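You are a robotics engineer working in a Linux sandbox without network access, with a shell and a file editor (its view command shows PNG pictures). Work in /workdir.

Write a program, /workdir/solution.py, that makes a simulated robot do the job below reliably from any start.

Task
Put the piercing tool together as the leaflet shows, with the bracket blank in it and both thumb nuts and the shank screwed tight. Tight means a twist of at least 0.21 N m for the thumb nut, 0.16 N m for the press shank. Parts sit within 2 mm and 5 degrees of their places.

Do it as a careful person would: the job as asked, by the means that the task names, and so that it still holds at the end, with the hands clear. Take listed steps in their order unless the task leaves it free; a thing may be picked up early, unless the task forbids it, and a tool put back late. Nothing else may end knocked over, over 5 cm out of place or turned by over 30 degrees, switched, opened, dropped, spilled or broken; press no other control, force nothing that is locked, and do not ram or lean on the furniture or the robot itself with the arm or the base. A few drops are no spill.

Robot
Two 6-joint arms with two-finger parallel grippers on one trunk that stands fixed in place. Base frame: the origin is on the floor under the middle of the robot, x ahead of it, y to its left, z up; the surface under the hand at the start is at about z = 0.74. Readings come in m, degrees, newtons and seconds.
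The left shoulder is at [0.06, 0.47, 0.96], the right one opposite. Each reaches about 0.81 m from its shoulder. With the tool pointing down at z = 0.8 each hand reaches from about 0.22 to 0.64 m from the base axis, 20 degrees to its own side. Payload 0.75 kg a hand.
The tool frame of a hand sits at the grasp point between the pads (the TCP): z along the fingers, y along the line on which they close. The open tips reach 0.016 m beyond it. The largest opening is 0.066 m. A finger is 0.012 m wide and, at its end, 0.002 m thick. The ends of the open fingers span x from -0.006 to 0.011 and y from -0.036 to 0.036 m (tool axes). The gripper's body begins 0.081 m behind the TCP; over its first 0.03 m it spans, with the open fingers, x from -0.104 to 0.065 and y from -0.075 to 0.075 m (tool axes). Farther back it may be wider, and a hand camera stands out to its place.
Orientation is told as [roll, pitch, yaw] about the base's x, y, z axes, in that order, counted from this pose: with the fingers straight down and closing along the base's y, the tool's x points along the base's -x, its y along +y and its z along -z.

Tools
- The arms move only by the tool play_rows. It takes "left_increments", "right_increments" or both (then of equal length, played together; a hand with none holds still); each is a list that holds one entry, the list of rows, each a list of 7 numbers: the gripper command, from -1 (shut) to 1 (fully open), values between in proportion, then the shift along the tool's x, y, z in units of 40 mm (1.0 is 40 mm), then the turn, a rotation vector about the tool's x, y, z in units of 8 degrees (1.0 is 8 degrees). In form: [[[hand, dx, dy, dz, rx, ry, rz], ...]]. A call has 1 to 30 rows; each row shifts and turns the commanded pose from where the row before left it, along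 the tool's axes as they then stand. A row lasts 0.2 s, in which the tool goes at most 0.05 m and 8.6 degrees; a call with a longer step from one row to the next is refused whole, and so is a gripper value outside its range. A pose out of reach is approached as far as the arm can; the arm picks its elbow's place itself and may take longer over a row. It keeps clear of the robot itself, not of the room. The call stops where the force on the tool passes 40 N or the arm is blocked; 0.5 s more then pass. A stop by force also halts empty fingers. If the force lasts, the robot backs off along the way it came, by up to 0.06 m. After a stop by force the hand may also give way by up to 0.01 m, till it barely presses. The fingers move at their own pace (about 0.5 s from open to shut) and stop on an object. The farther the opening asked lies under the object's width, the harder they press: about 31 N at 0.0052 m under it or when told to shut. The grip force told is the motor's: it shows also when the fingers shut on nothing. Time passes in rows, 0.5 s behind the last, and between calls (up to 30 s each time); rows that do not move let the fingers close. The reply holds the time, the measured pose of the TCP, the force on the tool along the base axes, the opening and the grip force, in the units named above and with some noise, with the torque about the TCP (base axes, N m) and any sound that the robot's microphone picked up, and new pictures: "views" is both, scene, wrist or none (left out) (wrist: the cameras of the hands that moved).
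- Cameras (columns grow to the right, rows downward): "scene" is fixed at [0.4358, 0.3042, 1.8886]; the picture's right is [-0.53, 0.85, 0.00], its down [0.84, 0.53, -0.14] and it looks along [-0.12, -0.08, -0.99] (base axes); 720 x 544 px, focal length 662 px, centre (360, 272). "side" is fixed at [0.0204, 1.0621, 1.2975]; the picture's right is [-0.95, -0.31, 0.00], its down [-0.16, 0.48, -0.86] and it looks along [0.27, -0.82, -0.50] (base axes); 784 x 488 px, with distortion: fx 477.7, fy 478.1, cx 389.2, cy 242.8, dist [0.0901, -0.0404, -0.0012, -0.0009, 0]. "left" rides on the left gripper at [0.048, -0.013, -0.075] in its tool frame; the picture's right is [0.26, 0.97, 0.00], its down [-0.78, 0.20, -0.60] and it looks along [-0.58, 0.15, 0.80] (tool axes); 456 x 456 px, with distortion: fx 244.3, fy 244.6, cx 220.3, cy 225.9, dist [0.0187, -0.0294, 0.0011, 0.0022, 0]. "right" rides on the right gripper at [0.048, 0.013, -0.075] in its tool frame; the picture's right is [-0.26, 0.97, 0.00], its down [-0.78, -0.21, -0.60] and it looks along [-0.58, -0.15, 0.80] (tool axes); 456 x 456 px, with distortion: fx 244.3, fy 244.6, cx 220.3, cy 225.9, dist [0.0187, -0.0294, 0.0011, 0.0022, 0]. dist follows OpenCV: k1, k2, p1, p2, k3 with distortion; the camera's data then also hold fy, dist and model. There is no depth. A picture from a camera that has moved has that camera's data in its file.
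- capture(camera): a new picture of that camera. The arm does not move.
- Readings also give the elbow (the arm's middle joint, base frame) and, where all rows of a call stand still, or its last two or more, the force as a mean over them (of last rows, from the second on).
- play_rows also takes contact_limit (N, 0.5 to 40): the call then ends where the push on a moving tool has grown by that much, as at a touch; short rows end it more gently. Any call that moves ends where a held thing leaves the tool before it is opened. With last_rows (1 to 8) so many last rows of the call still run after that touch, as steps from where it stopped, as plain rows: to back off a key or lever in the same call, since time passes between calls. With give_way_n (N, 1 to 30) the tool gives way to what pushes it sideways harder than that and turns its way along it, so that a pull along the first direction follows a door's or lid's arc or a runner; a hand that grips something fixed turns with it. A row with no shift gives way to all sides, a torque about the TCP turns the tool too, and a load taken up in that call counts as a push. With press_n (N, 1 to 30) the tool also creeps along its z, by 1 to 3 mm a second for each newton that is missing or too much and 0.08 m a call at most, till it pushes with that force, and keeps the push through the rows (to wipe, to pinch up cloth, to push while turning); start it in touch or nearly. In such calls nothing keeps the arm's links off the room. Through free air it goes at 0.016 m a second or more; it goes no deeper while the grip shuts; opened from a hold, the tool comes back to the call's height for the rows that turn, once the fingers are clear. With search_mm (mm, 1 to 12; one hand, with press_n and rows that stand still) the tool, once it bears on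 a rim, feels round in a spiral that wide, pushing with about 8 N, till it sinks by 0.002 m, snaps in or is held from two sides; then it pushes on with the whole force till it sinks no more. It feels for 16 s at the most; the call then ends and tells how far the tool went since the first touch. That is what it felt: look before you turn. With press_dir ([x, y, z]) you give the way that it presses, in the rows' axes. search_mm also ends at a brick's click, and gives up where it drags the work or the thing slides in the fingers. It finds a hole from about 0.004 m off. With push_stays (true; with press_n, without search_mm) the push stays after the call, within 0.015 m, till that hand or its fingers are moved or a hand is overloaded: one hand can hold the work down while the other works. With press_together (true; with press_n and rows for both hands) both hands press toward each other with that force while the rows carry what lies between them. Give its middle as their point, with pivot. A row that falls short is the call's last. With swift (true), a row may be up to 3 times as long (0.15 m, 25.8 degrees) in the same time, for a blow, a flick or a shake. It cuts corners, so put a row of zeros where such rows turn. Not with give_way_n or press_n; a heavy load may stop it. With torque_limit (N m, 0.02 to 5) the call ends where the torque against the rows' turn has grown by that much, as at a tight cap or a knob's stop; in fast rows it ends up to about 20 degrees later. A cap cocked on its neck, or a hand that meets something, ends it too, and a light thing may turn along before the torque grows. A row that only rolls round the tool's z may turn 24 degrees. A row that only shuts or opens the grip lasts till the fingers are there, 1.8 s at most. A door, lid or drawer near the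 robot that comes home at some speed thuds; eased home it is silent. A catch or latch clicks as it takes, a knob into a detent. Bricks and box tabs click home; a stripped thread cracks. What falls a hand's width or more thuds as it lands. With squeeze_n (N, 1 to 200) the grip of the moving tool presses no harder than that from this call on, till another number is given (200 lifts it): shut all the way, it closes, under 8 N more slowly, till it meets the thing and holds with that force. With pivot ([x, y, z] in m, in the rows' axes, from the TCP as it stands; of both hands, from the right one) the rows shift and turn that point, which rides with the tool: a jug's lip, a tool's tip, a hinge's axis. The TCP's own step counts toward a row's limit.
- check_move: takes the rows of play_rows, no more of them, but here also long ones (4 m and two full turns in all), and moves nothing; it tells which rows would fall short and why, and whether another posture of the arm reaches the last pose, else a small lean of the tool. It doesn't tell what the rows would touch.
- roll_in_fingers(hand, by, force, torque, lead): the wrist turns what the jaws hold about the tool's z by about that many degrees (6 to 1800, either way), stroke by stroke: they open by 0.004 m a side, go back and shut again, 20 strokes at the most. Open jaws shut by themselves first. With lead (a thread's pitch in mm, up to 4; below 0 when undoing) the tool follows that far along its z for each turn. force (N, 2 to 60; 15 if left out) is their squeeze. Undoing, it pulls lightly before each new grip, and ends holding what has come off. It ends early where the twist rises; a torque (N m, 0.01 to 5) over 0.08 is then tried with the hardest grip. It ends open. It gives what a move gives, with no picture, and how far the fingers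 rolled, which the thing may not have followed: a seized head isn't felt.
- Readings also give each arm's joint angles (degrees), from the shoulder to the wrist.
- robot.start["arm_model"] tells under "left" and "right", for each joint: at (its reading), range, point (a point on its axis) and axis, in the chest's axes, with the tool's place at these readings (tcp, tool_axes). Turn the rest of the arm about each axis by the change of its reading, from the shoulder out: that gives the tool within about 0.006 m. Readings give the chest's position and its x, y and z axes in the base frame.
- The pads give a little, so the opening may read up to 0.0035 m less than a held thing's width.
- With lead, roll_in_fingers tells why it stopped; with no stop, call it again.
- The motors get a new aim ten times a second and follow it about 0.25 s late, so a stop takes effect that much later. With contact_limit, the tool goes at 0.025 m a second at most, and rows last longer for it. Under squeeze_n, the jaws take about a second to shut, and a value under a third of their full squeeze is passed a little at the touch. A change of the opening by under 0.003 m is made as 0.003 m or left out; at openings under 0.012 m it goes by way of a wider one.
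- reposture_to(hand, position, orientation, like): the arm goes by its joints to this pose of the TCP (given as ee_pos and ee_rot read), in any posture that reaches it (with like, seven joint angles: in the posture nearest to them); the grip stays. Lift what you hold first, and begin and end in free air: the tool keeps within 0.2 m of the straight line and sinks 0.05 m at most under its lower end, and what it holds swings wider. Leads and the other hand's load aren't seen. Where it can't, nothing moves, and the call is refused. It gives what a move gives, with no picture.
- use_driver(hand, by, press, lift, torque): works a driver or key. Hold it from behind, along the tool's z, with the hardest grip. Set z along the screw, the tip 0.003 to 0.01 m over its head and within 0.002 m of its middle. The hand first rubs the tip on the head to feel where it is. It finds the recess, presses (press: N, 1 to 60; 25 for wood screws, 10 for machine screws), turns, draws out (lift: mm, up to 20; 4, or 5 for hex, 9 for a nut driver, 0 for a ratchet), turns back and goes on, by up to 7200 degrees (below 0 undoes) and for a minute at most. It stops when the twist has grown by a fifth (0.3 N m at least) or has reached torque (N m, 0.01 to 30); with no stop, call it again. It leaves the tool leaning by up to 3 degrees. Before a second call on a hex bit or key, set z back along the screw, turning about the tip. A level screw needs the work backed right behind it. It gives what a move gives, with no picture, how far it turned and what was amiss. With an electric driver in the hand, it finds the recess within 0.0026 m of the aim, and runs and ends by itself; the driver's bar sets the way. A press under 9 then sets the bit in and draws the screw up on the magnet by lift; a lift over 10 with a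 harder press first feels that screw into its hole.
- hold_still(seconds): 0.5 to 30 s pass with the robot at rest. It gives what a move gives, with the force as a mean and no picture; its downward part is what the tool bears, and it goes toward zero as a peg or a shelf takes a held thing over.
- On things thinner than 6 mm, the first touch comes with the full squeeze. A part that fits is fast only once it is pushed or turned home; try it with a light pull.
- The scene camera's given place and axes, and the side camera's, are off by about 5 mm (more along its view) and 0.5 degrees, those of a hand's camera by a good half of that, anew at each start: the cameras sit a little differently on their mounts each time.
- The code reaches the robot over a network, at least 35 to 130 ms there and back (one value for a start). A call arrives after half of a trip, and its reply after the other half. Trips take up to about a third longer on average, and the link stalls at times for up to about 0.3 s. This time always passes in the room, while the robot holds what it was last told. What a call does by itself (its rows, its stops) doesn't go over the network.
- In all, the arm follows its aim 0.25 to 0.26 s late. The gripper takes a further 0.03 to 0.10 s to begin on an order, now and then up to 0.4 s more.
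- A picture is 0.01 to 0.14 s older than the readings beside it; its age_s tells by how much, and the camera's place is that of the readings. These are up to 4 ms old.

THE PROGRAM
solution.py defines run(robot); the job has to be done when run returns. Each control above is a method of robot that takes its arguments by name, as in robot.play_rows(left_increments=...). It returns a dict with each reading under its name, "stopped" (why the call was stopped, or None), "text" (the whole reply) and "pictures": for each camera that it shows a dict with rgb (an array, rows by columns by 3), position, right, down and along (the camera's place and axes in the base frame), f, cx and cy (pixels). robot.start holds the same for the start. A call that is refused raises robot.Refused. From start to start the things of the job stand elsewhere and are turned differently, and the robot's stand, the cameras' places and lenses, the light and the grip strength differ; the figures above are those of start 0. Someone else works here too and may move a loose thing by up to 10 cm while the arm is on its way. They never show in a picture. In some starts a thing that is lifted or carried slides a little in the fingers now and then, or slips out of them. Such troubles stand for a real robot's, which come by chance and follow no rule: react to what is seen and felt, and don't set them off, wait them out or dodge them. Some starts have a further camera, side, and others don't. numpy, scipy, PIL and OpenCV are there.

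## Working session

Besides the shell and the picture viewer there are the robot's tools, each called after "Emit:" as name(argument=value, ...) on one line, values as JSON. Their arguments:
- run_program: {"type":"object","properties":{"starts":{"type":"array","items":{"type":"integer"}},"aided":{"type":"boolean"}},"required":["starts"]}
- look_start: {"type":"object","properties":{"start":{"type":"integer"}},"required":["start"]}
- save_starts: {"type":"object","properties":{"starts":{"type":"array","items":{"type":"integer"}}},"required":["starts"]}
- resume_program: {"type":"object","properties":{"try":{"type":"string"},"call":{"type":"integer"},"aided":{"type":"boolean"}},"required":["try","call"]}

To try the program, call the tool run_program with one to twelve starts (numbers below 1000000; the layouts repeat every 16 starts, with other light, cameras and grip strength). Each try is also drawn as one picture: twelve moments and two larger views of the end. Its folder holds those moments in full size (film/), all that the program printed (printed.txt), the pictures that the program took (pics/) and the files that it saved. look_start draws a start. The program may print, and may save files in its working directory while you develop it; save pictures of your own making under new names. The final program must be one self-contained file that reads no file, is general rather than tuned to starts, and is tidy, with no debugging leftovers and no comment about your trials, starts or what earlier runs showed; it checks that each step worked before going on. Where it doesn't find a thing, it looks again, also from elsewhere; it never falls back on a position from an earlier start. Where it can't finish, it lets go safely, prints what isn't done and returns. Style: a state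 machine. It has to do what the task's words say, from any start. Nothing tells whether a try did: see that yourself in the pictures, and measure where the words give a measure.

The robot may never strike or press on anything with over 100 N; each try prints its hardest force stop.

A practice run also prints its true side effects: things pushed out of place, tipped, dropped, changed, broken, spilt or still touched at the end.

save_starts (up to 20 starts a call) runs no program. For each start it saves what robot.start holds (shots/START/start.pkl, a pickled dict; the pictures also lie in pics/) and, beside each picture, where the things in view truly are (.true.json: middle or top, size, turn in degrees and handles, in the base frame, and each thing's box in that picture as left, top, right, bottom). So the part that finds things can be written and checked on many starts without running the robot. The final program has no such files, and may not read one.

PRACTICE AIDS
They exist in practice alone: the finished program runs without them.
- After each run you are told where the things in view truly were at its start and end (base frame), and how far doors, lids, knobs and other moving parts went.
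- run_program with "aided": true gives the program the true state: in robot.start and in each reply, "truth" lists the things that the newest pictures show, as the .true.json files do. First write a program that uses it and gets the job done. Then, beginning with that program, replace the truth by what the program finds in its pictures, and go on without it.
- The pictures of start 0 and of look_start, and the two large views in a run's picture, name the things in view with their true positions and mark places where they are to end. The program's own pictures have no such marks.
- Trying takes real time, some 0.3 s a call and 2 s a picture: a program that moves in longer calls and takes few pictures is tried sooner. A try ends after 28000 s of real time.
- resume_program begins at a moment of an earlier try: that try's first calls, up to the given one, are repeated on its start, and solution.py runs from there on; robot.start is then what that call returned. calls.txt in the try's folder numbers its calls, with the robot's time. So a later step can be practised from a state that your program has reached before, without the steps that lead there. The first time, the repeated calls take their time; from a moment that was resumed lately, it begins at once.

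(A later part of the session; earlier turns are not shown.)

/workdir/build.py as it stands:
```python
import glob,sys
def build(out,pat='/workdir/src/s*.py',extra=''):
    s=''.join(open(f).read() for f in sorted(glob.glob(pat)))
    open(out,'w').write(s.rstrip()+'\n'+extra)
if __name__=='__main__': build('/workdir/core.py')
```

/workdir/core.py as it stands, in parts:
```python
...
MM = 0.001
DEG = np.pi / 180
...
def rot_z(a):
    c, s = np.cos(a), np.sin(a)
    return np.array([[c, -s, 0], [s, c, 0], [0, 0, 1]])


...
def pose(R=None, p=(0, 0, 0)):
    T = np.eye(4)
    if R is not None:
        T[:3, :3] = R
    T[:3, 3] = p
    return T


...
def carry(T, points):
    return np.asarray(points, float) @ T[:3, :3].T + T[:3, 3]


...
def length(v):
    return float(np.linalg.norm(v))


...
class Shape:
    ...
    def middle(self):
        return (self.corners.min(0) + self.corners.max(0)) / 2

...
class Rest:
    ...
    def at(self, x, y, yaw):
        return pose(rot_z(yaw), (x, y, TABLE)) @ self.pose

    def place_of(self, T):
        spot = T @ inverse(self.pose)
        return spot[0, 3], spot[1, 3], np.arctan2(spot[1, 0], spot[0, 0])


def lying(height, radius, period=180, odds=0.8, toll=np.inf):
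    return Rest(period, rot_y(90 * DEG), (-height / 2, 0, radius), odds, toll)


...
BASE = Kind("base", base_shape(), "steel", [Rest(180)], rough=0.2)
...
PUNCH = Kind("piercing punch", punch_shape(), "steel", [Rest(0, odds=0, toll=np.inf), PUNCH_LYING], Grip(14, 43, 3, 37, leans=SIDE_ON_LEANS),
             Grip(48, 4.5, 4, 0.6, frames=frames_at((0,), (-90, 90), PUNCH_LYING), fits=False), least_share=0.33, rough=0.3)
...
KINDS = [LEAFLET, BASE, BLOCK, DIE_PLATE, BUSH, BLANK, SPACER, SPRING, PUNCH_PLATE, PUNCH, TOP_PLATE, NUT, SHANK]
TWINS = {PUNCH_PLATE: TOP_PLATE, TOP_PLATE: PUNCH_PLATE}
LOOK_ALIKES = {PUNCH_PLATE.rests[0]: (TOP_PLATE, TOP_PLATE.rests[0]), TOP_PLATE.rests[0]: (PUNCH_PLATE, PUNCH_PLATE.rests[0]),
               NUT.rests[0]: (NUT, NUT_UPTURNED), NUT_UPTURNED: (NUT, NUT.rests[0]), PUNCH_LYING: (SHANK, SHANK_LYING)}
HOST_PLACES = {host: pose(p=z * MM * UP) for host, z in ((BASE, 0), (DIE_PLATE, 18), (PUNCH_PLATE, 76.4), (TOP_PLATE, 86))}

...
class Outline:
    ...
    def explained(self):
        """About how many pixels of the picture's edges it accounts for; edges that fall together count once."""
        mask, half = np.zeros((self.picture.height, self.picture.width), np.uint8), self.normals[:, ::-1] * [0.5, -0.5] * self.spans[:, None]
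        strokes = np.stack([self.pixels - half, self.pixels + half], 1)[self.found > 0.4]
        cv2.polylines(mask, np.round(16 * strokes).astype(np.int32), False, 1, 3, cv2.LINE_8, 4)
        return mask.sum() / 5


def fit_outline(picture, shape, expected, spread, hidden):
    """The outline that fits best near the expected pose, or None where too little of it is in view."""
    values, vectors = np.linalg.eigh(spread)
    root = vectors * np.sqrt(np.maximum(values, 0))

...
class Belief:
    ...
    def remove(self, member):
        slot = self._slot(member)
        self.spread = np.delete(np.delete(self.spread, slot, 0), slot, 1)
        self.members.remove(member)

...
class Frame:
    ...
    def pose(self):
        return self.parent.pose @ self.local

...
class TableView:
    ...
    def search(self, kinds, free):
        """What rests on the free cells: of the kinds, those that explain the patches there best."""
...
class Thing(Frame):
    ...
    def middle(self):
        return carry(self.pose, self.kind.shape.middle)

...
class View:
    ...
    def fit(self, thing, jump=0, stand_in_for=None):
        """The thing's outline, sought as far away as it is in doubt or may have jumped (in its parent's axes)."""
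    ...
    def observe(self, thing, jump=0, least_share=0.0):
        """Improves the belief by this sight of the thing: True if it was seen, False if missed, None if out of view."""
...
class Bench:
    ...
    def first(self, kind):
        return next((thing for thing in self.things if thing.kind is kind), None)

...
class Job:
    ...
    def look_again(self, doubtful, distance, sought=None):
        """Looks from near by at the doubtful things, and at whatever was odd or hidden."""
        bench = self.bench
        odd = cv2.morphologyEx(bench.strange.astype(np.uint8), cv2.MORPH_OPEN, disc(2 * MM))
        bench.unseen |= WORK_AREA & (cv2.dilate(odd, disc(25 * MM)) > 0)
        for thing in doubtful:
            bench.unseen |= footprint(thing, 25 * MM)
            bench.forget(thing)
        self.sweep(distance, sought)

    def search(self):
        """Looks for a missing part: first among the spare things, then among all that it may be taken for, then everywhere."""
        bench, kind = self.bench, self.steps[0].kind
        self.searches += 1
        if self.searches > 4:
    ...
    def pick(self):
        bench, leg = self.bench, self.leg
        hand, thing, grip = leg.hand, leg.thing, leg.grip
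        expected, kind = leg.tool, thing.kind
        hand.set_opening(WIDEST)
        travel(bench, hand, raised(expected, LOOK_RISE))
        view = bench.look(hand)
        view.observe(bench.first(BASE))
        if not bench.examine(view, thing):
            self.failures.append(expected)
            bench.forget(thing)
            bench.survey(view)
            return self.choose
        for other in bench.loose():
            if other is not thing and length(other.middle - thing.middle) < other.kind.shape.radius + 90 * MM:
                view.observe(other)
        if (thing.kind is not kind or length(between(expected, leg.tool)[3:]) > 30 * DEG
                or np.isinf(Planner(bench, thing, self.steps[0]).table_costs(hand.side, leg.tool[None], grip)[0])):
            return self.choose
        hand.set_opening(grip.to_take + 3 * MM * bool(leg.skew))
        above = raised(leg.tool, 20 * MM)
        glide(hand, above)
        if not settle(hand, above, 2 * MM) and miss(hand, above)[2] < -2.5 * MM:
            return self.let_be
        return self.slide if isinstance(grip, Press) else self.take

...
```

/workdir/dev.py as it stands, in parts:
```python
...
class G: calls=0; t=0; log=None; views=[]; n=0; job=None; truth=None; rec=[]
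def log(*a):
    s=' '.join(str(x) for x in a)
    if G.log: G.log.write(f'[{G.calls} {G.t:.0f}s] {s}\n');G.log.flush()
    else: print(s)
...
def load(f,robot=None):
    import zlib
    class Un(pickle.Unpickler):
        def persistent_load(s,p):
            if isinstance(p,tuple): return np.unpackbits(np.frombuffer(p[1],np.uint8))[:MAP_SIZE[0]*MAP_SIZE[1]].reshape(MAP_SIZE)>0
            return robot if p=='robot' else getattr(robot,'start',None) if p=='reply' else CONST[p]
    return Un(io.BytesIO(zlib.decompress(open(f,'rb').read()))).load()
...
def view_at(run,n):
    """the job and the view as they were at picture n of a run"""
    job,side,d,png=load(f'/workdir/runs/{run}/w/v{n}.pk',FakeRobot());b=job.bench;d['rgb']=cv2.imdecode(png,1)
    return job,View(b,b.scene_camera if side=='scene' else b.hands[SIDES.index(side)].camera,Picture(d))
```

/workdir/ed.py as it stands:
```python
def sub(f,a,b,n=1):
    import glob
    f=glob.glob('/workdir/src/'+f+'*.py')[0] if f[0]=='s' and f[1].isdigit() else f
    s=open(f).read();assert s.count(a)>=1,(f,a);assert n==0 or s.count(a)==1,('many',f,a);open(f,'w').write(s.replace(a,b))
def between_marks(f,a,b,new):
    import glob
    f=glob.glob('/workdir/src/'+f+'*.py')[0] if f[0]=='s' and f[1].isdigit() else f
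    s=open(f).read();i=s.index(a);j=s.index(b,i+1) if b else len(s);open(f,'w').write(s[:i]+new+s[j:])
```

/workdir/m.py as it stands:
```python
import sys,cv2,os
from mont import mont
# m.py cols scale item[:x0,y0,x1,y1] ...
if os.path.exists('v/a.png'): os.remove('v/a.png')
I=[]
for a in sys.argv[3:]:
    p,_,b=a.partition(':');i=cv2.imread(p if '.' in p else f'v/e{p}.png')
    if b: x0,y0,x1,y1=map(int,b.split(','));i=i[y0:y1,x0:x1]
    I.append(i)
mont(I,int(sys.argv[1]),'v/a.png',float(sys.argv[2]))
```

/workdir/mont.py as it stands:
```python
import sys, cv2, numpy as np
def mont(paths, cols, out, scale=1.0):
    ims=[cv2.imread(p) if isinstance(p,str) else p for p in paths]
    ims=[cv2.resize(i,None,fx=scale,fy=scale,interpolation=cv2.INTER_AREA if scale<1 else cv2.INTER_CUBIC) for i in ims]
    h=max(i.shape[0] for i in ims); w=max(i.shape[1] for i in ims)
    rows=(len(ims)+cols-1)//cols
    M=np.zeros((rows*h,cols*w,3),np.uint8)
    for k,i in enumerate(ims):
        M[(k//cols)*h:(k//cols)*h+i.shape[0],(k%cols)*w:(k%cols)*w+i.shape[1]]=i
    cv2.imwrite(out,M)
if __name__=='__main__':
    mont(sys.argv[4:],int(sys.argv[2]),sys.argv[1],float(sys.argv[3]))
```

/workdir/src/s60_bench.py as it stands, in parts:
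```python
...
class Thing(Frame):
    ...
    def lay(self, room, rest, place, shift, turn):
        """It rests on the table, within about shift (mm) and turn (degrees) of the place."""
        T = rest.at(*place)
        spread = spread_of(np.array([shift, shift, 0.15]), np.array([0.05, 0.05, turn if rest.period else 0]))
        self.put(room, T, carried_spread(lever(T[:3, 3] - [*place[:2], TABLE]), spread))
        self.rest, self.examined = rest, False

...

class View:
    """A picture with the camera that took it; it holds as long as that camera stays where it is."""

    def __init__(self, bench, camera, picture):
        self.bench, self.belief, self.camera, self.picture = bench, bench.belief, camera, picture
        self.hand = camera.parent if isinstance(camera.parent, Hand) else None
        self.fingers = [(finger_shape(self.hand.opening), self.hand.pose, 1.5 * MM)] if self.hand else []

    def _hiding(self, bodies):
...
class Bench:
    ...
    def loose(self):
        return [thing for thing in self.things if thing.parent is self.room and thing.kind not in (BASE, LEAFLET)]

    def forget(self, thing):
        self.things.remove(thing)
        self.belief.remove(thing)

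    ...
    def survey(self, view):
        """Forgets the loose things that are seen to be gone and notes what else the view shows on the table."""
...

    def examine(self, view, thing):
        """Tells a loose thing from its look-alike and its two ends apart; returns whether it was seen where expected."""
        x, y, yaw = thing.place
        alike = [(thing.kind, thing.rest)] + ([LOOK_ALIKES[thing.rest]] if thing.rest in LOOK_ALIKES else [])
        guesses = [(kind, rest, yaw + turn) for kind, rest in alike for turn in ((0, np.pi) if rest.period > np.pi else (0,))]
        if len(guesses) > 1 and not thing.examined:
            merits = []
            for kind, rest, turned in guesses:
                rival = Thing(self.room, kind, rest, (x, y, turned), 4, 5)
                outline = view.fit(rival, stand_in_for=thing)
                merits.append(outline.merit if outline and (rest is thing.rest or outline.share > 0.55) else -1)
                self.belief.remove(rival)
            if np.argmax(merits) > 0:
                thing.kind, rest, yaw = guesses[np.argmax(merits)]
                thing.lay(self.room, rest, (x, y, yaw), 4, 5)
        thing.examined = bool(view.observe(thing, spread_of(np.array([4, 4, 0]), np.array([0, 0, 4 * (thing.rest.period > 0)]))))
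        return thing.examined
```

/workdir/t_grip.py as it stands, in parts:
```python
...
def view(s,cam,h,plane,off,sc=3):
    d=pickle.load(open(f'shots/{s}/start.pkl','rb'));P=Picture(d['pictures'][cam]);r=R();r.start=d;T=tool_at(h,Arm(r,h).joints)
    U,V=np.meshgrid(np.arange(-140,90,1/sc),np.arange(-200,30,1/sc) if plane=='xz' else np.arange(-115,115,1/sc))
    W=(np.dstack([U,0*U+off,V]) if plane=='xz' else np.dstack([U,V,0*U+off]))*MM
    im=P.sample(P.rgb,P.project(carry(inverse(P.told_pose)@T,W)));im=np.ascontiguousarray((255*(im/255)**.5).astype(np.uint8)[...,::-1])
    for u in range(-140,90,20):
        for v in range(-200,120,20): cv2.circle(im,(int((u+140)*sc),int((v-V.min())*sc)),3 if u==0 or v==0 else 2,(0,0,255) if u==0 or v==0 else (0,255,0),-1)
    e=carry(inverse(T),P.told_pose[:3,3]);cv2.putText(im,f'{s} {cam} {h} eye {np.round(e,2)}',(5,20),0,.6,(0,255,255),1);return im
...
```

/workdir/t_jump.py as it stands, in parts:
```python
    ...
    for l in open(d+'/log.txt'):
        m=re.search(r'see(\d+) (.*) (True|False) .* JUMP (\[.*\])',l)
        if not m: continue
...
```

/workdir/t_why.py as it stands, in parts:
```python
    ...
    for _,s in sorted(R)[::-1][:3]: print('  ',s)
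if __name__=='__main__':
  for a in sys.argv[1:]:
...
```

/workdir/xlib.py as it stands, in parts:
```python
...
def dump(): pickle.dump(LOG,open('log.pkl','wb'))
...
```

View /workdir/v/a.png

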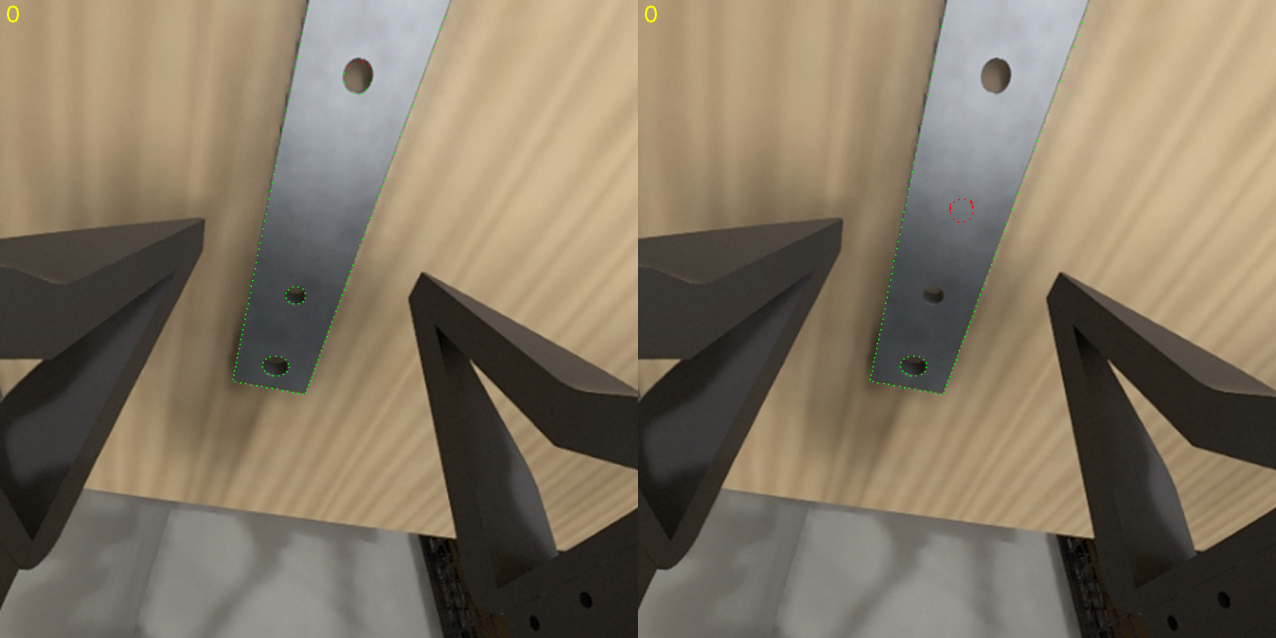

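```bash
cd /workdir && cat > t_ex.py <<'E'
from dev import *
import re
def cases(pat):
    for f in sorted(glob.glob(f'runs/{pat}/log.txt')):
        run=f.split('/')[1];L=open(f).read().split('\n')
        for i,l in enumerate(L):
            if 'STATE pick' in l:
                seg=[]
                for m in L[i+1:]:
                    if 'STATE' in m: nxt=m.split()[3];break
                    seg.append(m)
                s=[re.search(r'see(\d+) base',m) for m in seg];s=[x for x in s if x]
                v=re.findall(r'see(\d+) ',' '.join(seg))
                n=int(v[0]) if v else int(m.split()[0][1:])
                if os.path.exists(f'runs/{run}/w/v{n}.pk'): yield run,n,nxt
def sims(t):
    for k in KINDS[3:]:
        if k.colour==t.kind.colour and 0.45<k.shape.radius/t.kind.shape.radius<2.2 and (k.shape.radius>80*MM)==(t.kind.shape.radius>80*MM):
            for r in k.rests:
                if k is PUNCH and r is k.rests[0]: continue
                yield k,r
if __name__=='__main__':
  out=[]
  for run,n,nxt in list(cases(sys.argv[1])):
    job,v=view_at(run,n);b=job.bench;t=job.leg.thing;G.log=None
    if v.hand is None: continue
    import contextlib
    with contextlib.redirect_stdout(io.StringIO()): v.observe(b.first(BASE))
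    x,y,yaw=t.place;res=[];t0=time.process_time();eye=v.camera.pose[:3,3]
    for k,r in sims(t):
        h=carry(r.at(0,0,0),k.shape.middle);p=eye+(t.middle-eye)*(eye[2]-h[2])/(eye[2]-t.middle[2])
        best=None
        for a in (np.arange(0,r.period-1e-6,30*DEG if k.shape.radius<40*MM else np.pi) if r.period else [0]):
            rv=Thing(b.room,k,r,(*(p-rot_z(yaw+a)@h)[:2],yaw+a),4,5);o=v.fit(rv,stand_in_for=t);b.belief.remove(rv)
            if o: res.append((k.name,k.rests.index(r),round(a/DEG),o.share,o.explained,o.spans.sum(),length(o.deviation)))
    out.append((run,n,nxt,t.kind.name,t.kind.rests.index(t.rest),res,time.process_time()-t0))
  pickle.dump(out,open(sys.argv[2],'wb'))
E
(OPENBLAS_NUM_THREADS=1 python t_ex.py '037*' ex1.pk & OPENBLAS_NUM_THREADS=1 python t_ex.py '03[245]*' ex2.pk; wait) 2>&1 | tail; cat > t_y.py <<'E'
import pickle,numpy as np,collections,sys
D=pickle.load(open('ex1.pk','rb'))+pickle.load(open('ex2.pk','rb'));K=float(sys.argv[1])
W=lambda r:r[4]-K*r[5]*(1-r[3])-0.004*r[6]**2*r[5]
M=collections.defaultdict(list);n=0
for run,i,nxt,k,ri,res,dt in D:
    own=[r for r in res if r[0]==k and r[1]==ri and (r[2] in(0,180))];oth=[r for r in res if not(r[0]==k and r[1]==ri)]
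    if not own or not oth: continue
    a=max(own,key=W);b=max(oth,key=W);m=W(a)-W(b)
    if nxt=='take' and m>0: M[k,ri].append(m)
    elif m<0: print(run[4:],i,nxt,k[-6:],ri,'%.2f %.0f'%(a[3],W(a)),'->',b[0][-6:],b[1],b[2],'%.2f %.0f'%(b[3],W(b)))
for k,v in M.items(): print(k,len(v),np.round(np.percentile(v,[0,10,50])))
print('time',np.percentile([d[-1] for d in D],[50,90,100]))
E
python t_y.py 0.5
```

```text
start49 209 choose spacer 0 0.31 20 -> spacer 1 150 0.82 89
start49 215 choose spacer 0 0.31 12 -> spacer 1 150 0.76 88
start49 221 choose spacer 0 0.32 25 -> spacer 1 150 0.69 129
start49 228 choose spacer 0 0.33 29 -> spacer 1 150 0.87 157
start49 235 choose spacer 0 0.34 20 -> spacer 1 150 0.83 126
start49 242 choose spacer 0 0.35 38 -> spacer 1 150 0.60 86
start49 297 choose spacer 0 0.33 18 -> spacer 1 150 0.82 92
start49 304 choose spacer 0 0.32 16 -> spacer 1 150 0.87 157
start49 311 choose spacer 0 0.35 29 -> spacer 1 150 0.78 107
start49 318 choose spacer 0 0.32 32 -> spacer 1 150 0.67 129
start49 324 choose spacer 0 0.29 6 -> spacer 1 60 0.56 93
start49 331 choose spacer 0 0.32 38 -> spacer 1 150 0.59 77
start49 338 choose spacer 0 0.38 40 -> spacer 1 150 0.79 132
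start49 344 choose spacer 0 0.32 21 -> spacer 1 120 0.67 101
start49 351 choose spacer 0 0.33 32 -> spacer 1 120 0.73 147
start49 358 choose spacer 0 0.30 3 -> spacer 1 150 0.80 154
start49 365 choose spacer 0 0.36 29 -> spacer 1 150 0.83 191
start49 372 choose spacer 0 0.29 12 -> spacer 1 60 0.64 98
start49 379 choose spacer 0 0.36 35 -> spacer 1 150 0.82 90
start49 386 choose spacer 0 0.33 27 -> spacer 1 120 0.90 165
start55 356 choose spring 0 0.42 67 -> spring 1 0 0.58 87
start55 475 choose spring 0 0.40 76 -> spring 1 0 0.63 108
start55 498 choose spring 0 0.39 51 -> spring 1 0 0.71 133
start55 525 choose spring 0 0.40 83 -> spring 1 0 0.62 132
start55 550 choose spring 0 0.41 54 -> spring 1 0 0.54 69
start55 575 choose spring 0 0.41 60 -> spring 1 0 0.65 123
start58 95 choose  plate 0 0.13 -575 ->  blank 0 0 0.22 -126
start58 101 choose  plate 0 0.12 -568 ->  blank 0 0 0.23 -126
start58 107 choose  plate 0 0.14 -538 ->  blank 0 0 0.21 -125
start58 113 choose  plate 0 0.12 -579 ->  blank 0 0 0.23 -131
start58 118 choose  plate 0 0.14 -522 ->  blank 0 180 0.25 -106
start58 124 choose  plate 0 0.13 -545 ->  blank 0 0 0.22 -123
start58 130 choose  plate 0 0.12 -571 ->  blank 0 0 0.23 -126
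start58 135 choose  plate 0 0.18 -512 ->  blank 0 0 0.23 -98
start58 140 choose  plate 0 0.26 -415 ->  blank 0 0 0.21 -120
start58 631 choose  punch 1 0.00 -124 ->  shank 1 210 0.18 -113
start59 37 choose  plate 0 0.09 -646 ->  blank 0 180 0.09 -293
start60 488 choose  plate 0 0.84 679 ->  plate 0 0 0.95 746
start22 811 lift mb nut 0 0.66 149 -> mb nut 2 0 0.65 176
start24 39 choose  plate 0 0.09 -626 ->  blank 0 180 0.01 -355
start25 30 choose  plate 0 0.06 -715 ->  blank 0 0 0.06 -326
start44 503 recover  punch 1 0.33 31 ->  shank 1 0 0.86 286
start44 521 choose  punch 1 0.33 8 ->  shank 1 0 0.81 292
start22 811 choose mb nut 0 0.68 154 -> mb nut 2 0 0.64 183
('die plate', 0) 9 [763. 790. 960.]
('die bush', 0) 19 [65. 66. 79.]
('bracket blank', 0) 8 [520. 527. 579.]
('brass spacer', 0) 16 [128. 146. 164.]
('die spring', 0) 15 [ 28. 211. 248.]
('punch plate', 0) 5 [141. 145. 220.]
('piercing punch', 1) 19 [ 59. 113. 188.]
('top plate', 0) 8 [101. 115. 180.]
('thumb nut', 0) 16 [ 77. 105. 127.]
('press shank', 1) 6 [281. 285. 316.]
('press shank', 0) 5 [245. 249. 267.]
('thumb nut', 2) 1 [10. 10. 10.]
('thumb nut', 1) 1 [307. 307. 307.]
time [0.70114137 1.31949689 2.08528301]
```

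```bash
cd /workdir && for k in 0.2 0.35; do python t_y.py $k | grep "nut\|^(" ; echo; done; awk '/^\[(8[0-9]|9[0-9]|1[0-5][0-9]) /' runs/037_start58/log.txt | grep "plan\|survey\|see.*plate" | cut -c1-150 | head -16; grep "survey" runs/037_start58/log.txt | head -4 | cut -c1-420
```

```text
start49 209 choose spacer 0 0.31 79 -> mb nut 1 60 0.42 107
start49 297 choose spacer 0 0.33 77 -> mb nut 1 60 0.41 111
start49 331 choose spacer 0 0.32 95 -> mb nut 1 30 0.50 108
start22 811 lift mb nut 0 0.66 179 -> mb nut 2 0 0.65 217
start22 811 choose mb nut 0 0.68 182 -> mb nut 2 0 0.64 224
('die plate', 0) 9 [795. 880. 932.]
('die bush', 0) 19 [48. 50. 59.]
('bracket blank', 0) 8 [461. 467. 515.]
('brass spacer', 0) 16 [100. 116. 135.]
('die spring', 0) 15 [ 52. 173. 209.]
('punch plate', 0) 5 [136. 139. 191.]
('piercing punch', 1) 19 [ 47.  66. 118.]
('top plate', 0) 8 [ 67.  77. 137.]
('thumb nut', 0) 16 [49. 68. 88.]
('press shank', 1) 6 [253. 254. 266.]
('press shank', 0) 5 [200. 203. 209.]
('thumb nut', 2) 1 [38. 38. 38.]
('thumb nut', 1) 1 [261. 261. 261.]

start22 811 lift mb nut 0 0.66 164 -> mb nut 2 0 0.65 197
start22 811 choose mb nut 0 0.68 168 -> mb nut 2 0 0.64 203
('die plate', 0) 9 [779. 835. 945.]
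('die bush', 0) 19 [57. 58. 69.]
('bracket blank', 0) 8 [490. 497. 547.]
('brass spacer', 0) 16 [114. 132. 150.]
('die spring', 0) 15 [ 40. 192. 229.]
('punch plate', 0) 5 [139. 142. 205.]
('piercing punch', 1) 19 [ 63.  90. 153.]
('top plate', 0) 8 [ 84.  96. 158.]
('thumb nut', 0) 16 [ 63.  87. 107.]
('press shank', 1) 6 [267. 270. 295.]
('press shank', 0) 5 [228. 230. 240.]
('thumb nut', 2) 1 [24. 24. 24.]
('thumb nut', 1) 1 [286. 286. 286.]

[83 282s]    survey83 0.5s + nut(260,-319) - 
[87 296s]    survey87 0.3s +  - 
[89 300s]    survey89 0.3s +  - 
[91 307s]    survey91 0.3s +  - 
[91 307s]    plan die plate(427,274,5) left lean 3 cost 0.5 stop None
[91 307s]    plan die plate(225,321,76) left OTHER lean 0 cost 4.0 stop None
[95 319s]    see95 die plate False 0.13 n1623 d2.0 [-4.6  9.   0.5  0.1 -0.1  0.2]
[95 319s]    survey95 0.7s + die plate(422,274,5) - 
[98 329s]    survey98 0.3s +  - 
[98 329s]    plan die plate(225,321,76) left OTHER lean 0 cost 4.0 stop None
[98 329s]    plan die plate(422,274,5) left lean 3 cost 0.5 stop None
[101 338s]    see101 die plate False 0.12 n1647 d2.5 [  6.3 -10.   -0.6  -0.2  -0.2   0.5]
[101 338s]    survey101 0.7s + die plate(426,273,7) - 
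[103 344s]    survey103 0.3s +  - 
[103 344s]    plan die plate(225,321,76) left OTHER lean 0 cost 4.0 stop None
[103 344s]    plan die plate(426,273,7) left lean 3 cost 2.0 stop None
[6 14s]    survey6 4.3s + leaflet(404,-59,-94) top plate(554,-306,75) shank/(314,275,-9) nut(232,-69) spacer(227,73) die bush(271,207) punch/(634,-142,12) punch/(299,-44,56) punch/(364,188,-147) punch/(369,270,-175) - 
[9 25s]    survey9 2.4s + base(389,63,-90) shank/(314,275,-9) punch/(520,-67,-92) nut/(231,-71,-180) spacer(227,73) die bush(269,207) punch/(518,-12,-89) punch/(369,270,-175) - 
[12 34s]    survey12 2.1s + top plate(554,-315,76) block(383,-162,90) shank/(439,-340,-47) nut(261,-310) blank(468,-79,69) punch/(627,-148,9) punch/(516,64,-89) punch/(291,-155,-104) - 
[14 40s]    survey14 2.2s + top plate(572,-28,105) punch/(449,-178,-30) punch/(636,-180,-5) shank/(542,-143,170) shank/(520,131,101) punch/(512,194,-82) - blank(468,-79,69)
```

```bash
cd /workdir && grep "survey" runs/037_start58/log.txt | sed -n '5,26p' | cut -c1-330; python m.py 2 0.6 runs/037_start58/w/o91.jpg:150,100,1300,1000 runs/037_start58/w/o95.jpg
```

```text
[17 55s]    survey17 3.9s + die plate(584,205,68) die plate(225,326,76) shank/(449,281,-178) die spring(318,537) spacer(229,556) die spring(295,341) die bush(422,334) shank/(531,236,-62) punch/(417,274,105) die bush/(649,256,48) die bush/(561,257,96) - 
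[19 63s]    survey19 1.2s + blank(464,436,-172) - 
[22 76s]    survey22 0.6s +  - 
[25 89s]    survey25 0.5s + die bush(652,213) - 
[27 95s]    survey27 0.7s +  - 
[48 169s]    survey48 2.3s + leaflet(589,35,-90) top plate(553,-323,75) shank/(319,256,-3) nut(232,-85) punch/(304,-47,49) spacer(227,55) die bush(271,188) punch/(378,254,179) - 
[50 178s]    survey50 0.8s + block(383,-172,90) shank/(437,-350,-47) spacer(264,-318) punch/(450,-185,-30) - 
[52 182s]    survey52 0.3s + punch/(293,-162,-107) - 
[55 194s]    survey55 1.6s + die plate(427,274,5) shank/(243,356,-98) die spring(318,531) blank(461,436,-171) die spring(293,337) die bush(419,329) die bush/(239,319,156) - 
[57 200s]    survey57 0.2s +  - 
[59 203s]    survey59 0.3s + spacer(230,549) - 
[61 208s]    survey61 0.6s + shank/(216,280,98) punch/(211,336,-98) - 
[64 220s]    survey64 0.3s +  - 
[67 229s]    survey67 0.2s +  - 
[69 233s]    survey69 1.3s + die plate(225,321,76) shank/(311,264,-18) die bush(272,190) die bush(422,329) - 
[72 246s]    survey72 0.4s + punch/(451,-185,-27) punch/(294,-165,-104) - 
[74 250s]    survey74 0.4s + shank/(440,-353,-47) - 
[77 264s]    survey77 0.3s + spacer(227,52) - 
[79 270s]    survey79 0.5s + spacer(231,548) - 
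[83 282s]    survey83 0.5s + nut(260,-319) - 
[87 296s]    survey87 0.3s +  - 
[89 300s]    survey89 0.3s +  - 
```

View /workdir/v/a.png

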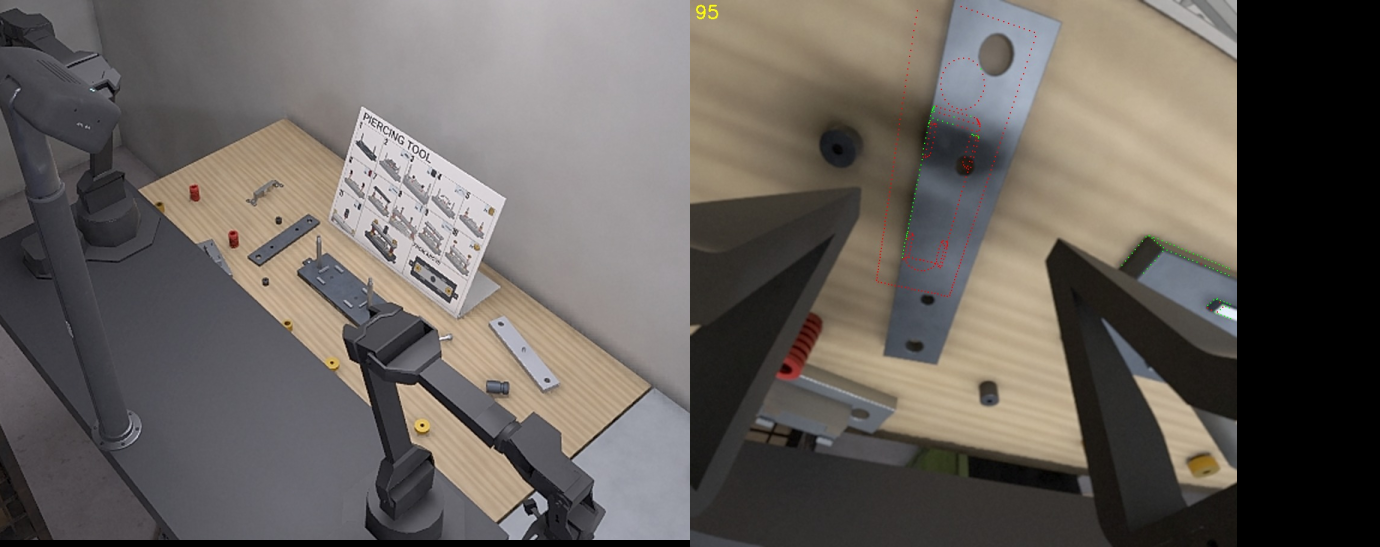

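```bash
cd /workdir && cat ed.py && cat > e1.py <<'E'
from ed import *
sub('s35','''        return mask.sum() / 5
''','''        return mask.sum() / 5

    @property
    def worth(self):
        """How well it does against outlines of other shapes: the edges that it accounts for, less some for those it misses."""
        return self.explained - self.spans.sum() * (0.35 * (1 - self.share) + 0.004 * self.deviation @ self.deviation)
''')
between_marks('s60','    def examine(self, view, thing):','        thing.examined = bool(','''    def examine(self, view, thing):
        """Tells what a loose thing is and how it rests, of all that is alike from afar; returns whether it was seen there."""
        if not thing.examined:
            rivals = []
            for kind, rest, place in guesses_about(thing):
                rival = Thing(self.room, kind, rest, place, 4, 5)
                outline = view.fit(rival, stand_in_for=thing)
                self.belief.remove(rival)
                if outline and outline.share > max(kind.least_share, 0 if rest is thing.rest else 0.5):
                    rivals.append((outline.worth, kind, rest, rest.place_of(view.camera.pose @ outline.pose)))
            if rivals:
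                _, thing.kind, rest, place = max(rivals, key=lambda rival: rival[0])
                thing.lay(self.room, rest, place, 2, 3)
''')
sub('s60','''class View:''','''def guesses_about(thing):
    """The kinds, rests and places that a thing on the table may truly have."""
    for kind in KINDS[3:]:
        if kind.colour == thing.kind.colour and 0.45 < kind.shape.radius / thing.kind.shape.radius < 2.2:
            stride = 30 * DEG if kind.shape.radius < 40 * MM else np.pi
            for rest in kind.rests:
                for yaw in thing.place[2] + np.arange(0, max(rest.period - DEG, DEG), stride):
                    yield kind, rest, (*(thing.middle - carry(rest.at(0, 0, yaw), kind.shape.middle))[:2], yaw)


class View:''')
between_marks('s27','LOOK_ALIKES = ','HOST_PLACES','')
sub('s27','def lying(height, radius, period=180, odds=0.8, toll=np.inf):','def lying(height, radius, period=180, odds=0.8, toll=3):')
sub('s80','''            bench.forget(thing)
            bench.survey(view)
            return self.choose
        for other in bench.loose():
            if other is not thing and length(other.middle - thing.middle) < other.kind.shape.radius + 90 * MM:
                view.observe(other)
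''','''            for other in near:
                if not other.examined:
                    bench.forget(other)
            bench.survey(view)
            return self.choose
        for other in near:
            if other is not thing:
                view.observe(other)
''')
sub('s80','''        if not bench.examine(view, thing):
''','''        near = [other for other in bench.loose() if length(other.middle - thing.middle) < other.kind.shape.radius + 90 * MM]
        if not bench.examine(view, thing):
''')
E
python e1.py && python build.py && grep -n "def examine" -A22 src/s60_bench.py | tail -8
```

```text
def sub(f,a,b,n=1):
    import glob
    f=glob.glob('/workdir/src/'+f+'*.py')[0] if f[0]=='s' and f[1].isdigit() else f
    s=open(f).read();assert s.count(a)>=1,(f,a);assert n==0 or s.count(a)==1,('many',f,a);open(f,'w').write(s.replace(a,b))
def between_marks(f,a,b,new):
    import glob
    f=glob.glob('/workdir/src/'+f+'*.py')[0] if f[0]=='s' and f[1].isdigit() else f
    s=open(f).read();i=s.index(a);j=s.index(b,i+1) if b else len(s);open(f,'w').write(s[:i]+new+s[j:])
248-                    rivals.append((outline.worth, kind, rest, rest.place_of(view.camera.pose @ outline.pose)))
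249-            if rivals:
250-                _, thing.kind, rest, place = max(rivals, key=lambda rival: rival[0])
251-                thing.lay(self.room, rest, place, 2, 3)
252-        thing.examined = bool(view.observe(thing, spread_of(np.array([4, 4, 0]), np.array([0, 0, 4 * (thing.rest.period > 0)]))))
253-        return thing.examined
254-
255-
```

```bash
cd /workdir && cat src/s45_arm.py src/s55_clear.py; grep -n "def wrapped" -A3 src/s10*
```

```text
# ------------------------------------------------------------------ driving an arm

ROW_SHIFT, ROW_TURN, ROWS_PER_CALL = 40 * MM, 8 * DEG, 30
SAG = np.array([0, 0.16, 0.14, 0.5, 0.5, 0]) * DEG  # for each N m of load
PLAY, PLAY_UNDER_LOAD = np.array([[0.27, 0.22, 0.2, 0, 0, 0], [0, 0.07, 0.09, 0, 0, 0]]) * DEG
LEARNING = np.array([0.7, 0.7, 0.7, 0.35, 0.35, 0.35])
MOST_BIAS = np.array([1, 1.2, 1.6, 2, 2, 2]) * DEG  # beyond that, something is in the way
UNMOVED = np.array([0.04, 0.04, 0.05, 0, 0, 0]) * DEG


class Arm:
    """Moves one arm, in the terms of its own readings, and makes up for the sag and the play of its joints.

    A joint follows its aim only once that leads it by the joint's play. What the joints are off beyond that is
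    learnt as bias. The commanded pose is kept count of, since rows only tell how it is to change.
    """

    def __init__(self, robot, side):
        self.robot, self.side = robot, side
        self.grip, self.payload = 1.0, 0.0
        self.bias, self.heading = np.zeros(6), np.zeros(6)
        self.note(robot.start)
        self.aim, self.aim_known = self.joints, False

    def note(self, reply):
        side = self.side
        mirror = -1 if side == "left" else 1
        q = np.radians(reply[side + "_joint angles"])[[0, 1, 3, 4, 5, 6]] * [mirror, 1, 1, mirror, 1, mirror]
        told = pose(Rotation.from_euler("xyz", reply[side + "_ee_rot"], degrees=True).as_matrix() @ TOOL_DOWN,
                    reply[side + "_ee_pos"])
        weights = np.array([8, 8, 8, 1, 1, 1])
        J = jacobian(side, q) * weights[:, None]
        self.joints = q + np.linalg.solve(J.T @ J + np.eye(6), J.T @ (weights * between(tool_at(side, q), told)))
        self.opening = reply[side + "_opening"]
        self.force = np.array(reply[side + "_contact_force"], float)
        self.reply = reply

    def _aim_for(self, q, heading):
        load = gravity_load(self.side, q) - 1.3 * self.payload * jacobian(self.side, q)[2]
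        return q - SAG * load - self.bias + heading * (PLAY + PLAY_UNDER_LOAD * np.abs(load))

    def softness(self):
        """How far the tool stays over its aim for each newton that holds it up."""
        return 1.3 * SAG @ jacobian(self.side, self.joints)[2] ** 2

    def guess_aim(self):
        """For after a call that has moved the commanded pose by itself."""
        self.aim, self.aim_known = self._aim_for(self.joints, 0), False

    def reset_aim(self):
        """Commands the present aim outright; for free air."""
        T = tool_at(self.side, self.aim)
        self.note(self.robot.reposture_to(
            hand=self.side, position=T[:3, 3].tolist(), like=self.reply[self.side + "_joint angles"],
            orientation=Rotation.from_matrix(T[:3, :3] @ TOOL_DOWN).as_euler("xyz", degrees=True).tolist()))
        self.bias, self.aim_known = np.zeros(6), True

    def _timed(self, path, pace):
        """One point of path for each row: at most pace apart, and closer at both ends."""
        path = np.vstack([self.joints, path])
        poses = [tool_at(self.side, q) for q in path]
        steps = np.array([between(A, B) for A, B in zip(poses, poses[1:])])
        spans = np.max([np.linalg.norm(steps[:, :3], axis=1), np.linalg.norm(steps[:, 3:], axis=1) * pace / (7.5 * DEG),
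                        np.abs(np.diff(path, axis=0)).max(1) * pace / (9 * DEG)], 0)
        along = np.concatenate([[0], np.cumsum(spans + 1e-9)])
        for count in range(1, 400):
            sizes = np.minimum(np.minimum(np.arange(count) + 1, count - np.arange(count)) * 12 * MM, pace)
            if sizes.sum() >= along[-1]:
                break
        marks = np.cumsum(sizes) * along[-1] / sizes.sum()
        return np.stack([np.interp(marks, along, joint) for joint in path.T], 1)

    def _rows_along(self, path):
        """For each row: the row, the aim that it leads to and the joints that are then due."""
        rows, last, due, self.heading = [], self.aim, self.joints, np.zeros(6)
        for q in path:
            moves = np.abs(q - due) >= UNMOVED
            self.heading = np.where(moves, np.sign(q - due), self.heading)
            due = np.where(moves, q, due)
            aim = self._aim_for(due, self.heading)
            step = between(tool_at(self.side, last), tool_at(self.side, aim))
            count = int(max(length(step[:3]) / (1.2 * ROW_SHIFT), length(step[3:]) / (1.05 * ROW_TURN))) + 1
            aims = np.linspace(last, aim, count + 1)
            for start, end in zip(aims, aims[1:]):
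                A = tool_at(self.side, start)
                step = between(A, tool_at(self.side, end))
                row = np.concatenate([[self.grip], step[:3] @ A[:3, :3] / ROW_SHIFT, step[3:] @ A[:3, :3] / ROW_TURN])
                rows.append((row.tolist(), end, due))
            last = aim
        return rows

    def play(self, rows, **options):
        self.note(self.robot.play_rows(**{self.side + "_increments": [rows]}, **options))
        return self.reply["stopped"]

    def follow(self, path, pace=36 * MM, **options):
        """Passes along the joints of path; returns why it was stopped, or None."""
        plan = self._rows_along(self._timed(path, pace))
        for first in range(0, len(plan), ROWS_PER_CALL):
            rows, aims, dues = zip(*plan[first:first + ROWS_PER_CALL])
            stopped = self.play(list(rows), **options)
            if stopped or "out of reach" in self.reply["text"] or np.abs(self.joints - dues[-1]).max() > 8 * DEG:
                self.guess_aim()
                return stopped or "the " + self.side + " arm fell short"
            self.aim = aims[-1]
        self.bias = np.clip(self.bias + LEARNING * (self.joints - dues[-1]), -MOST_BIAS, MOST_BIAS)
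        return None

    def relax(self):
        """Aims at where the arm is, so that no joint presses on."""
        self.follow([self.joints])

    def roll(self, angle):
        """Turns the last joint alone; returns why it was stopped, or None."""
        count = int(abs(angle) / (21 * DEG)) + 1
        stopped = self.play([[self.grip, 0.0, 0.0, 0.0, 0.0, 0.0, angle / count / ROW_TURN]] * count)
        self.aim = self.aim + [0, 0, 0, 0, 0, angle]
        if stopped:
            self.guess_aim()
        return stopped

    @property
    def twist(self):
        """The torque (N m) with which the wrist turns clockwise, as seen along the fingers."""
        return -tool_at(self.side, self.joints)[:3, 2] @ self.reply[self.side + "_ft_torque"]

    def grips(self, width):
        return -4.5 * MM < self.opening - width < 2.5 * MM

    def set_opening(self, opening, **options):
        self.grip = float(np.clip(2 * opening / WIDEST - 1, -1, 1))
        self.rest(**options)

    def rest(self, rows=1, **options):
        return self.play([[self.grip] + [0.0] * 6] * rows, **options)

    def capture(self):
        """A picture from the hand's camera, taken once the arm has come to rest."""
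        for _ in range(4):
            before = tool_at(self.side, self.joints)
            self.rest(views="wrist")
            if length(between(before, tool_at(self.side, self.joints))[:3]) < 1.5 * MM:
                break
        return Picture(self.reply["pictures"][self.side])


# ------------------------------------------------------------------ keeping clear of things

FAR_ENOUGH = 30 * MM


def lattice(first, second, *counts):
    """Points all through the solid between two rectangles."""
    u, v, w = (grid.reshape(-1, 1) for grid in np.meshgrid(*[np.linspace(0, 1, n) for n in counts]))
    a, b, c, d = first[:, None] * (1 - w) + second[:, None] * w
    return ((a * (1 - u) + b * u) * (1 - v) + (d * (1 - u) + c * u) * v) * MM


def hand_points(side, opening):
    """Points all over a hand in the tool's frame, and the margin that each has to keep."""
    y, camera = opening / MM / 2, -13 if side == "left" else 13
    fingers, body = [], []
    for s in (1, -1):
        knuckle = rectangle(-20, 18, s * (y + 4.9), s * (y + 25.3), -35)
        fingers.append(lattice(rectangle(-1.9, 8.4, s * y, s * (y + 2.5), 16.5), knuckle, 3, 2, 10))
        body.append(lattice(rectangle(-26, 28, s * (y + 9), s * (y + 28), -48),
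                            rectangle(-28, 15, s * (y + 9), s * (y + 32), -75), 4, 2, 3))
    for (x0, x1, y0, y1, z0, z1), counts in (((-37, 30, -75, 75, -81, -81), (7, 11, 1)),
                                             ((38, 65, camera - 10, camera + 10, -68, -90), (3, 3, 2)),
                                             ((-113, -60, -22, 22, -96, -134), (4, 4, 2)),
                                             ((-38, 30, -35, 35, -110, -230), (2, 3, 5))):
        body.append(lattice(rectangle(x0, x1, y0, y1, z0), rectangle(x0, x1, y0, y1, z1), *counts))
    fingers, body = np.vstack(fingers), np.vstack(body)
    return np.vstack([fingers, body]), np.concatenate([np.zeros(len(fingers)), np.full(len(body), 3 * MM)])


def part_points(shape):
    return np.vstack([shape.corners, shape.points[::4]])


def carry_all(poses, points):
    return (points @ poses[:, :3, :3].transpose(0, 2, 1) + poses[:, None, :3, 3]).astype(np.float32)


def room_by_trunk(side, tools):
    """How far the hand stays from where the robot holds it off its trunk, which it does as if the fingers were open."""
    points = hand_points(side, WIDEST)[0]
    ahead, above = (tools[:, axis, :3] @ points.T + tools[:, axis, 3:] - TRUNK.corners[:, axis].max() for axis in (0, 2))
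    return np.hypot(np.maximum(ahead, 0), np.maximum(above, 0)).min(1) - 15 * MM


class Obstacles:
    """Solids, each continued straight down to the table: what is clear of them can be reached from above."""

    def __init__(self, bodies):
        self.groups = []
        for shape, T, margin in bodies:
            solids = []
            for corners, _ in shape.solids:
                tops = carry(T, corners)
                planes = ConvexHull(np.vstack([tops, tops * [1, 1, 0]])).equations
                solids.append((np.unique(planes.round(6), axis=0) - [0, 0, 0, margin]).astype(np.float32))
            corners = carry(T, shape.corners)
            self.groups.append(((corners.min(0) - margin) * [1, 1, 0], corners.max(0) + margin, solids))

    def gaps(self, points, far=FAR_ENOUGH):
        """The distance of each point from the nearest solid, told up to far."""
        flat = points.reshape(-1, 3)
        gaps, least, most = np.full(len(flat), far, np.float32), flat.min(0) - far, flat.max(0) + far
        x, y, z = np.ascontiguousarray(flat.T)
        for low, high, solids in self.groups:
            if (low < most).all() and (high > least).all():
                near = np.nonzero((z < high[2] + far) & (x > low[0] - far) & (x < high[0] + far)
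                                  & (y > low[1] - far) & (y < high[1] + far))[0]
                close = flat[near].T
                gaps[near] = np.min([gaps[near]] + [(planes[:, :3] @ close + planes[:, 3:]).max(0) for planes in solids], 0)
        return gaps.reshape(points.shape[:-1])

    def crowding(self, side, opening, tools, least=0.5 * MM):
        """What it costs to have the hand at each of the poses: infinity where it keeps less than the least gap."""
        points, margins = hand_points(side, opening)
        points = carry_all(tools, points)
        gaps, by_trunk = self.gaps(points, 12 * MM), room_by_trunk(side, tools)
        closeness = np.maximum(1 - (gaps - margins) / (8 * MM), 0) ** 2
        over_table = (points[..., 2] - TABLE - 2.5 * margins).min(1)
        costs = 2 * closeness.max(1) ** 2 + 0.1 * closeness.sum(1) + 4 * np.maximum(1 - by_trunk / (12 * MM), 0) ** 2
        return np.where((gaps.min(1) < least) | (over_table < 0.3 * MM) | (by_trunk < 0), np.inf, costs)


110:def wrapped(a, period=2 * np.pi):
111-    return (a + period / 2) % period - period / 2
112-
113-
```

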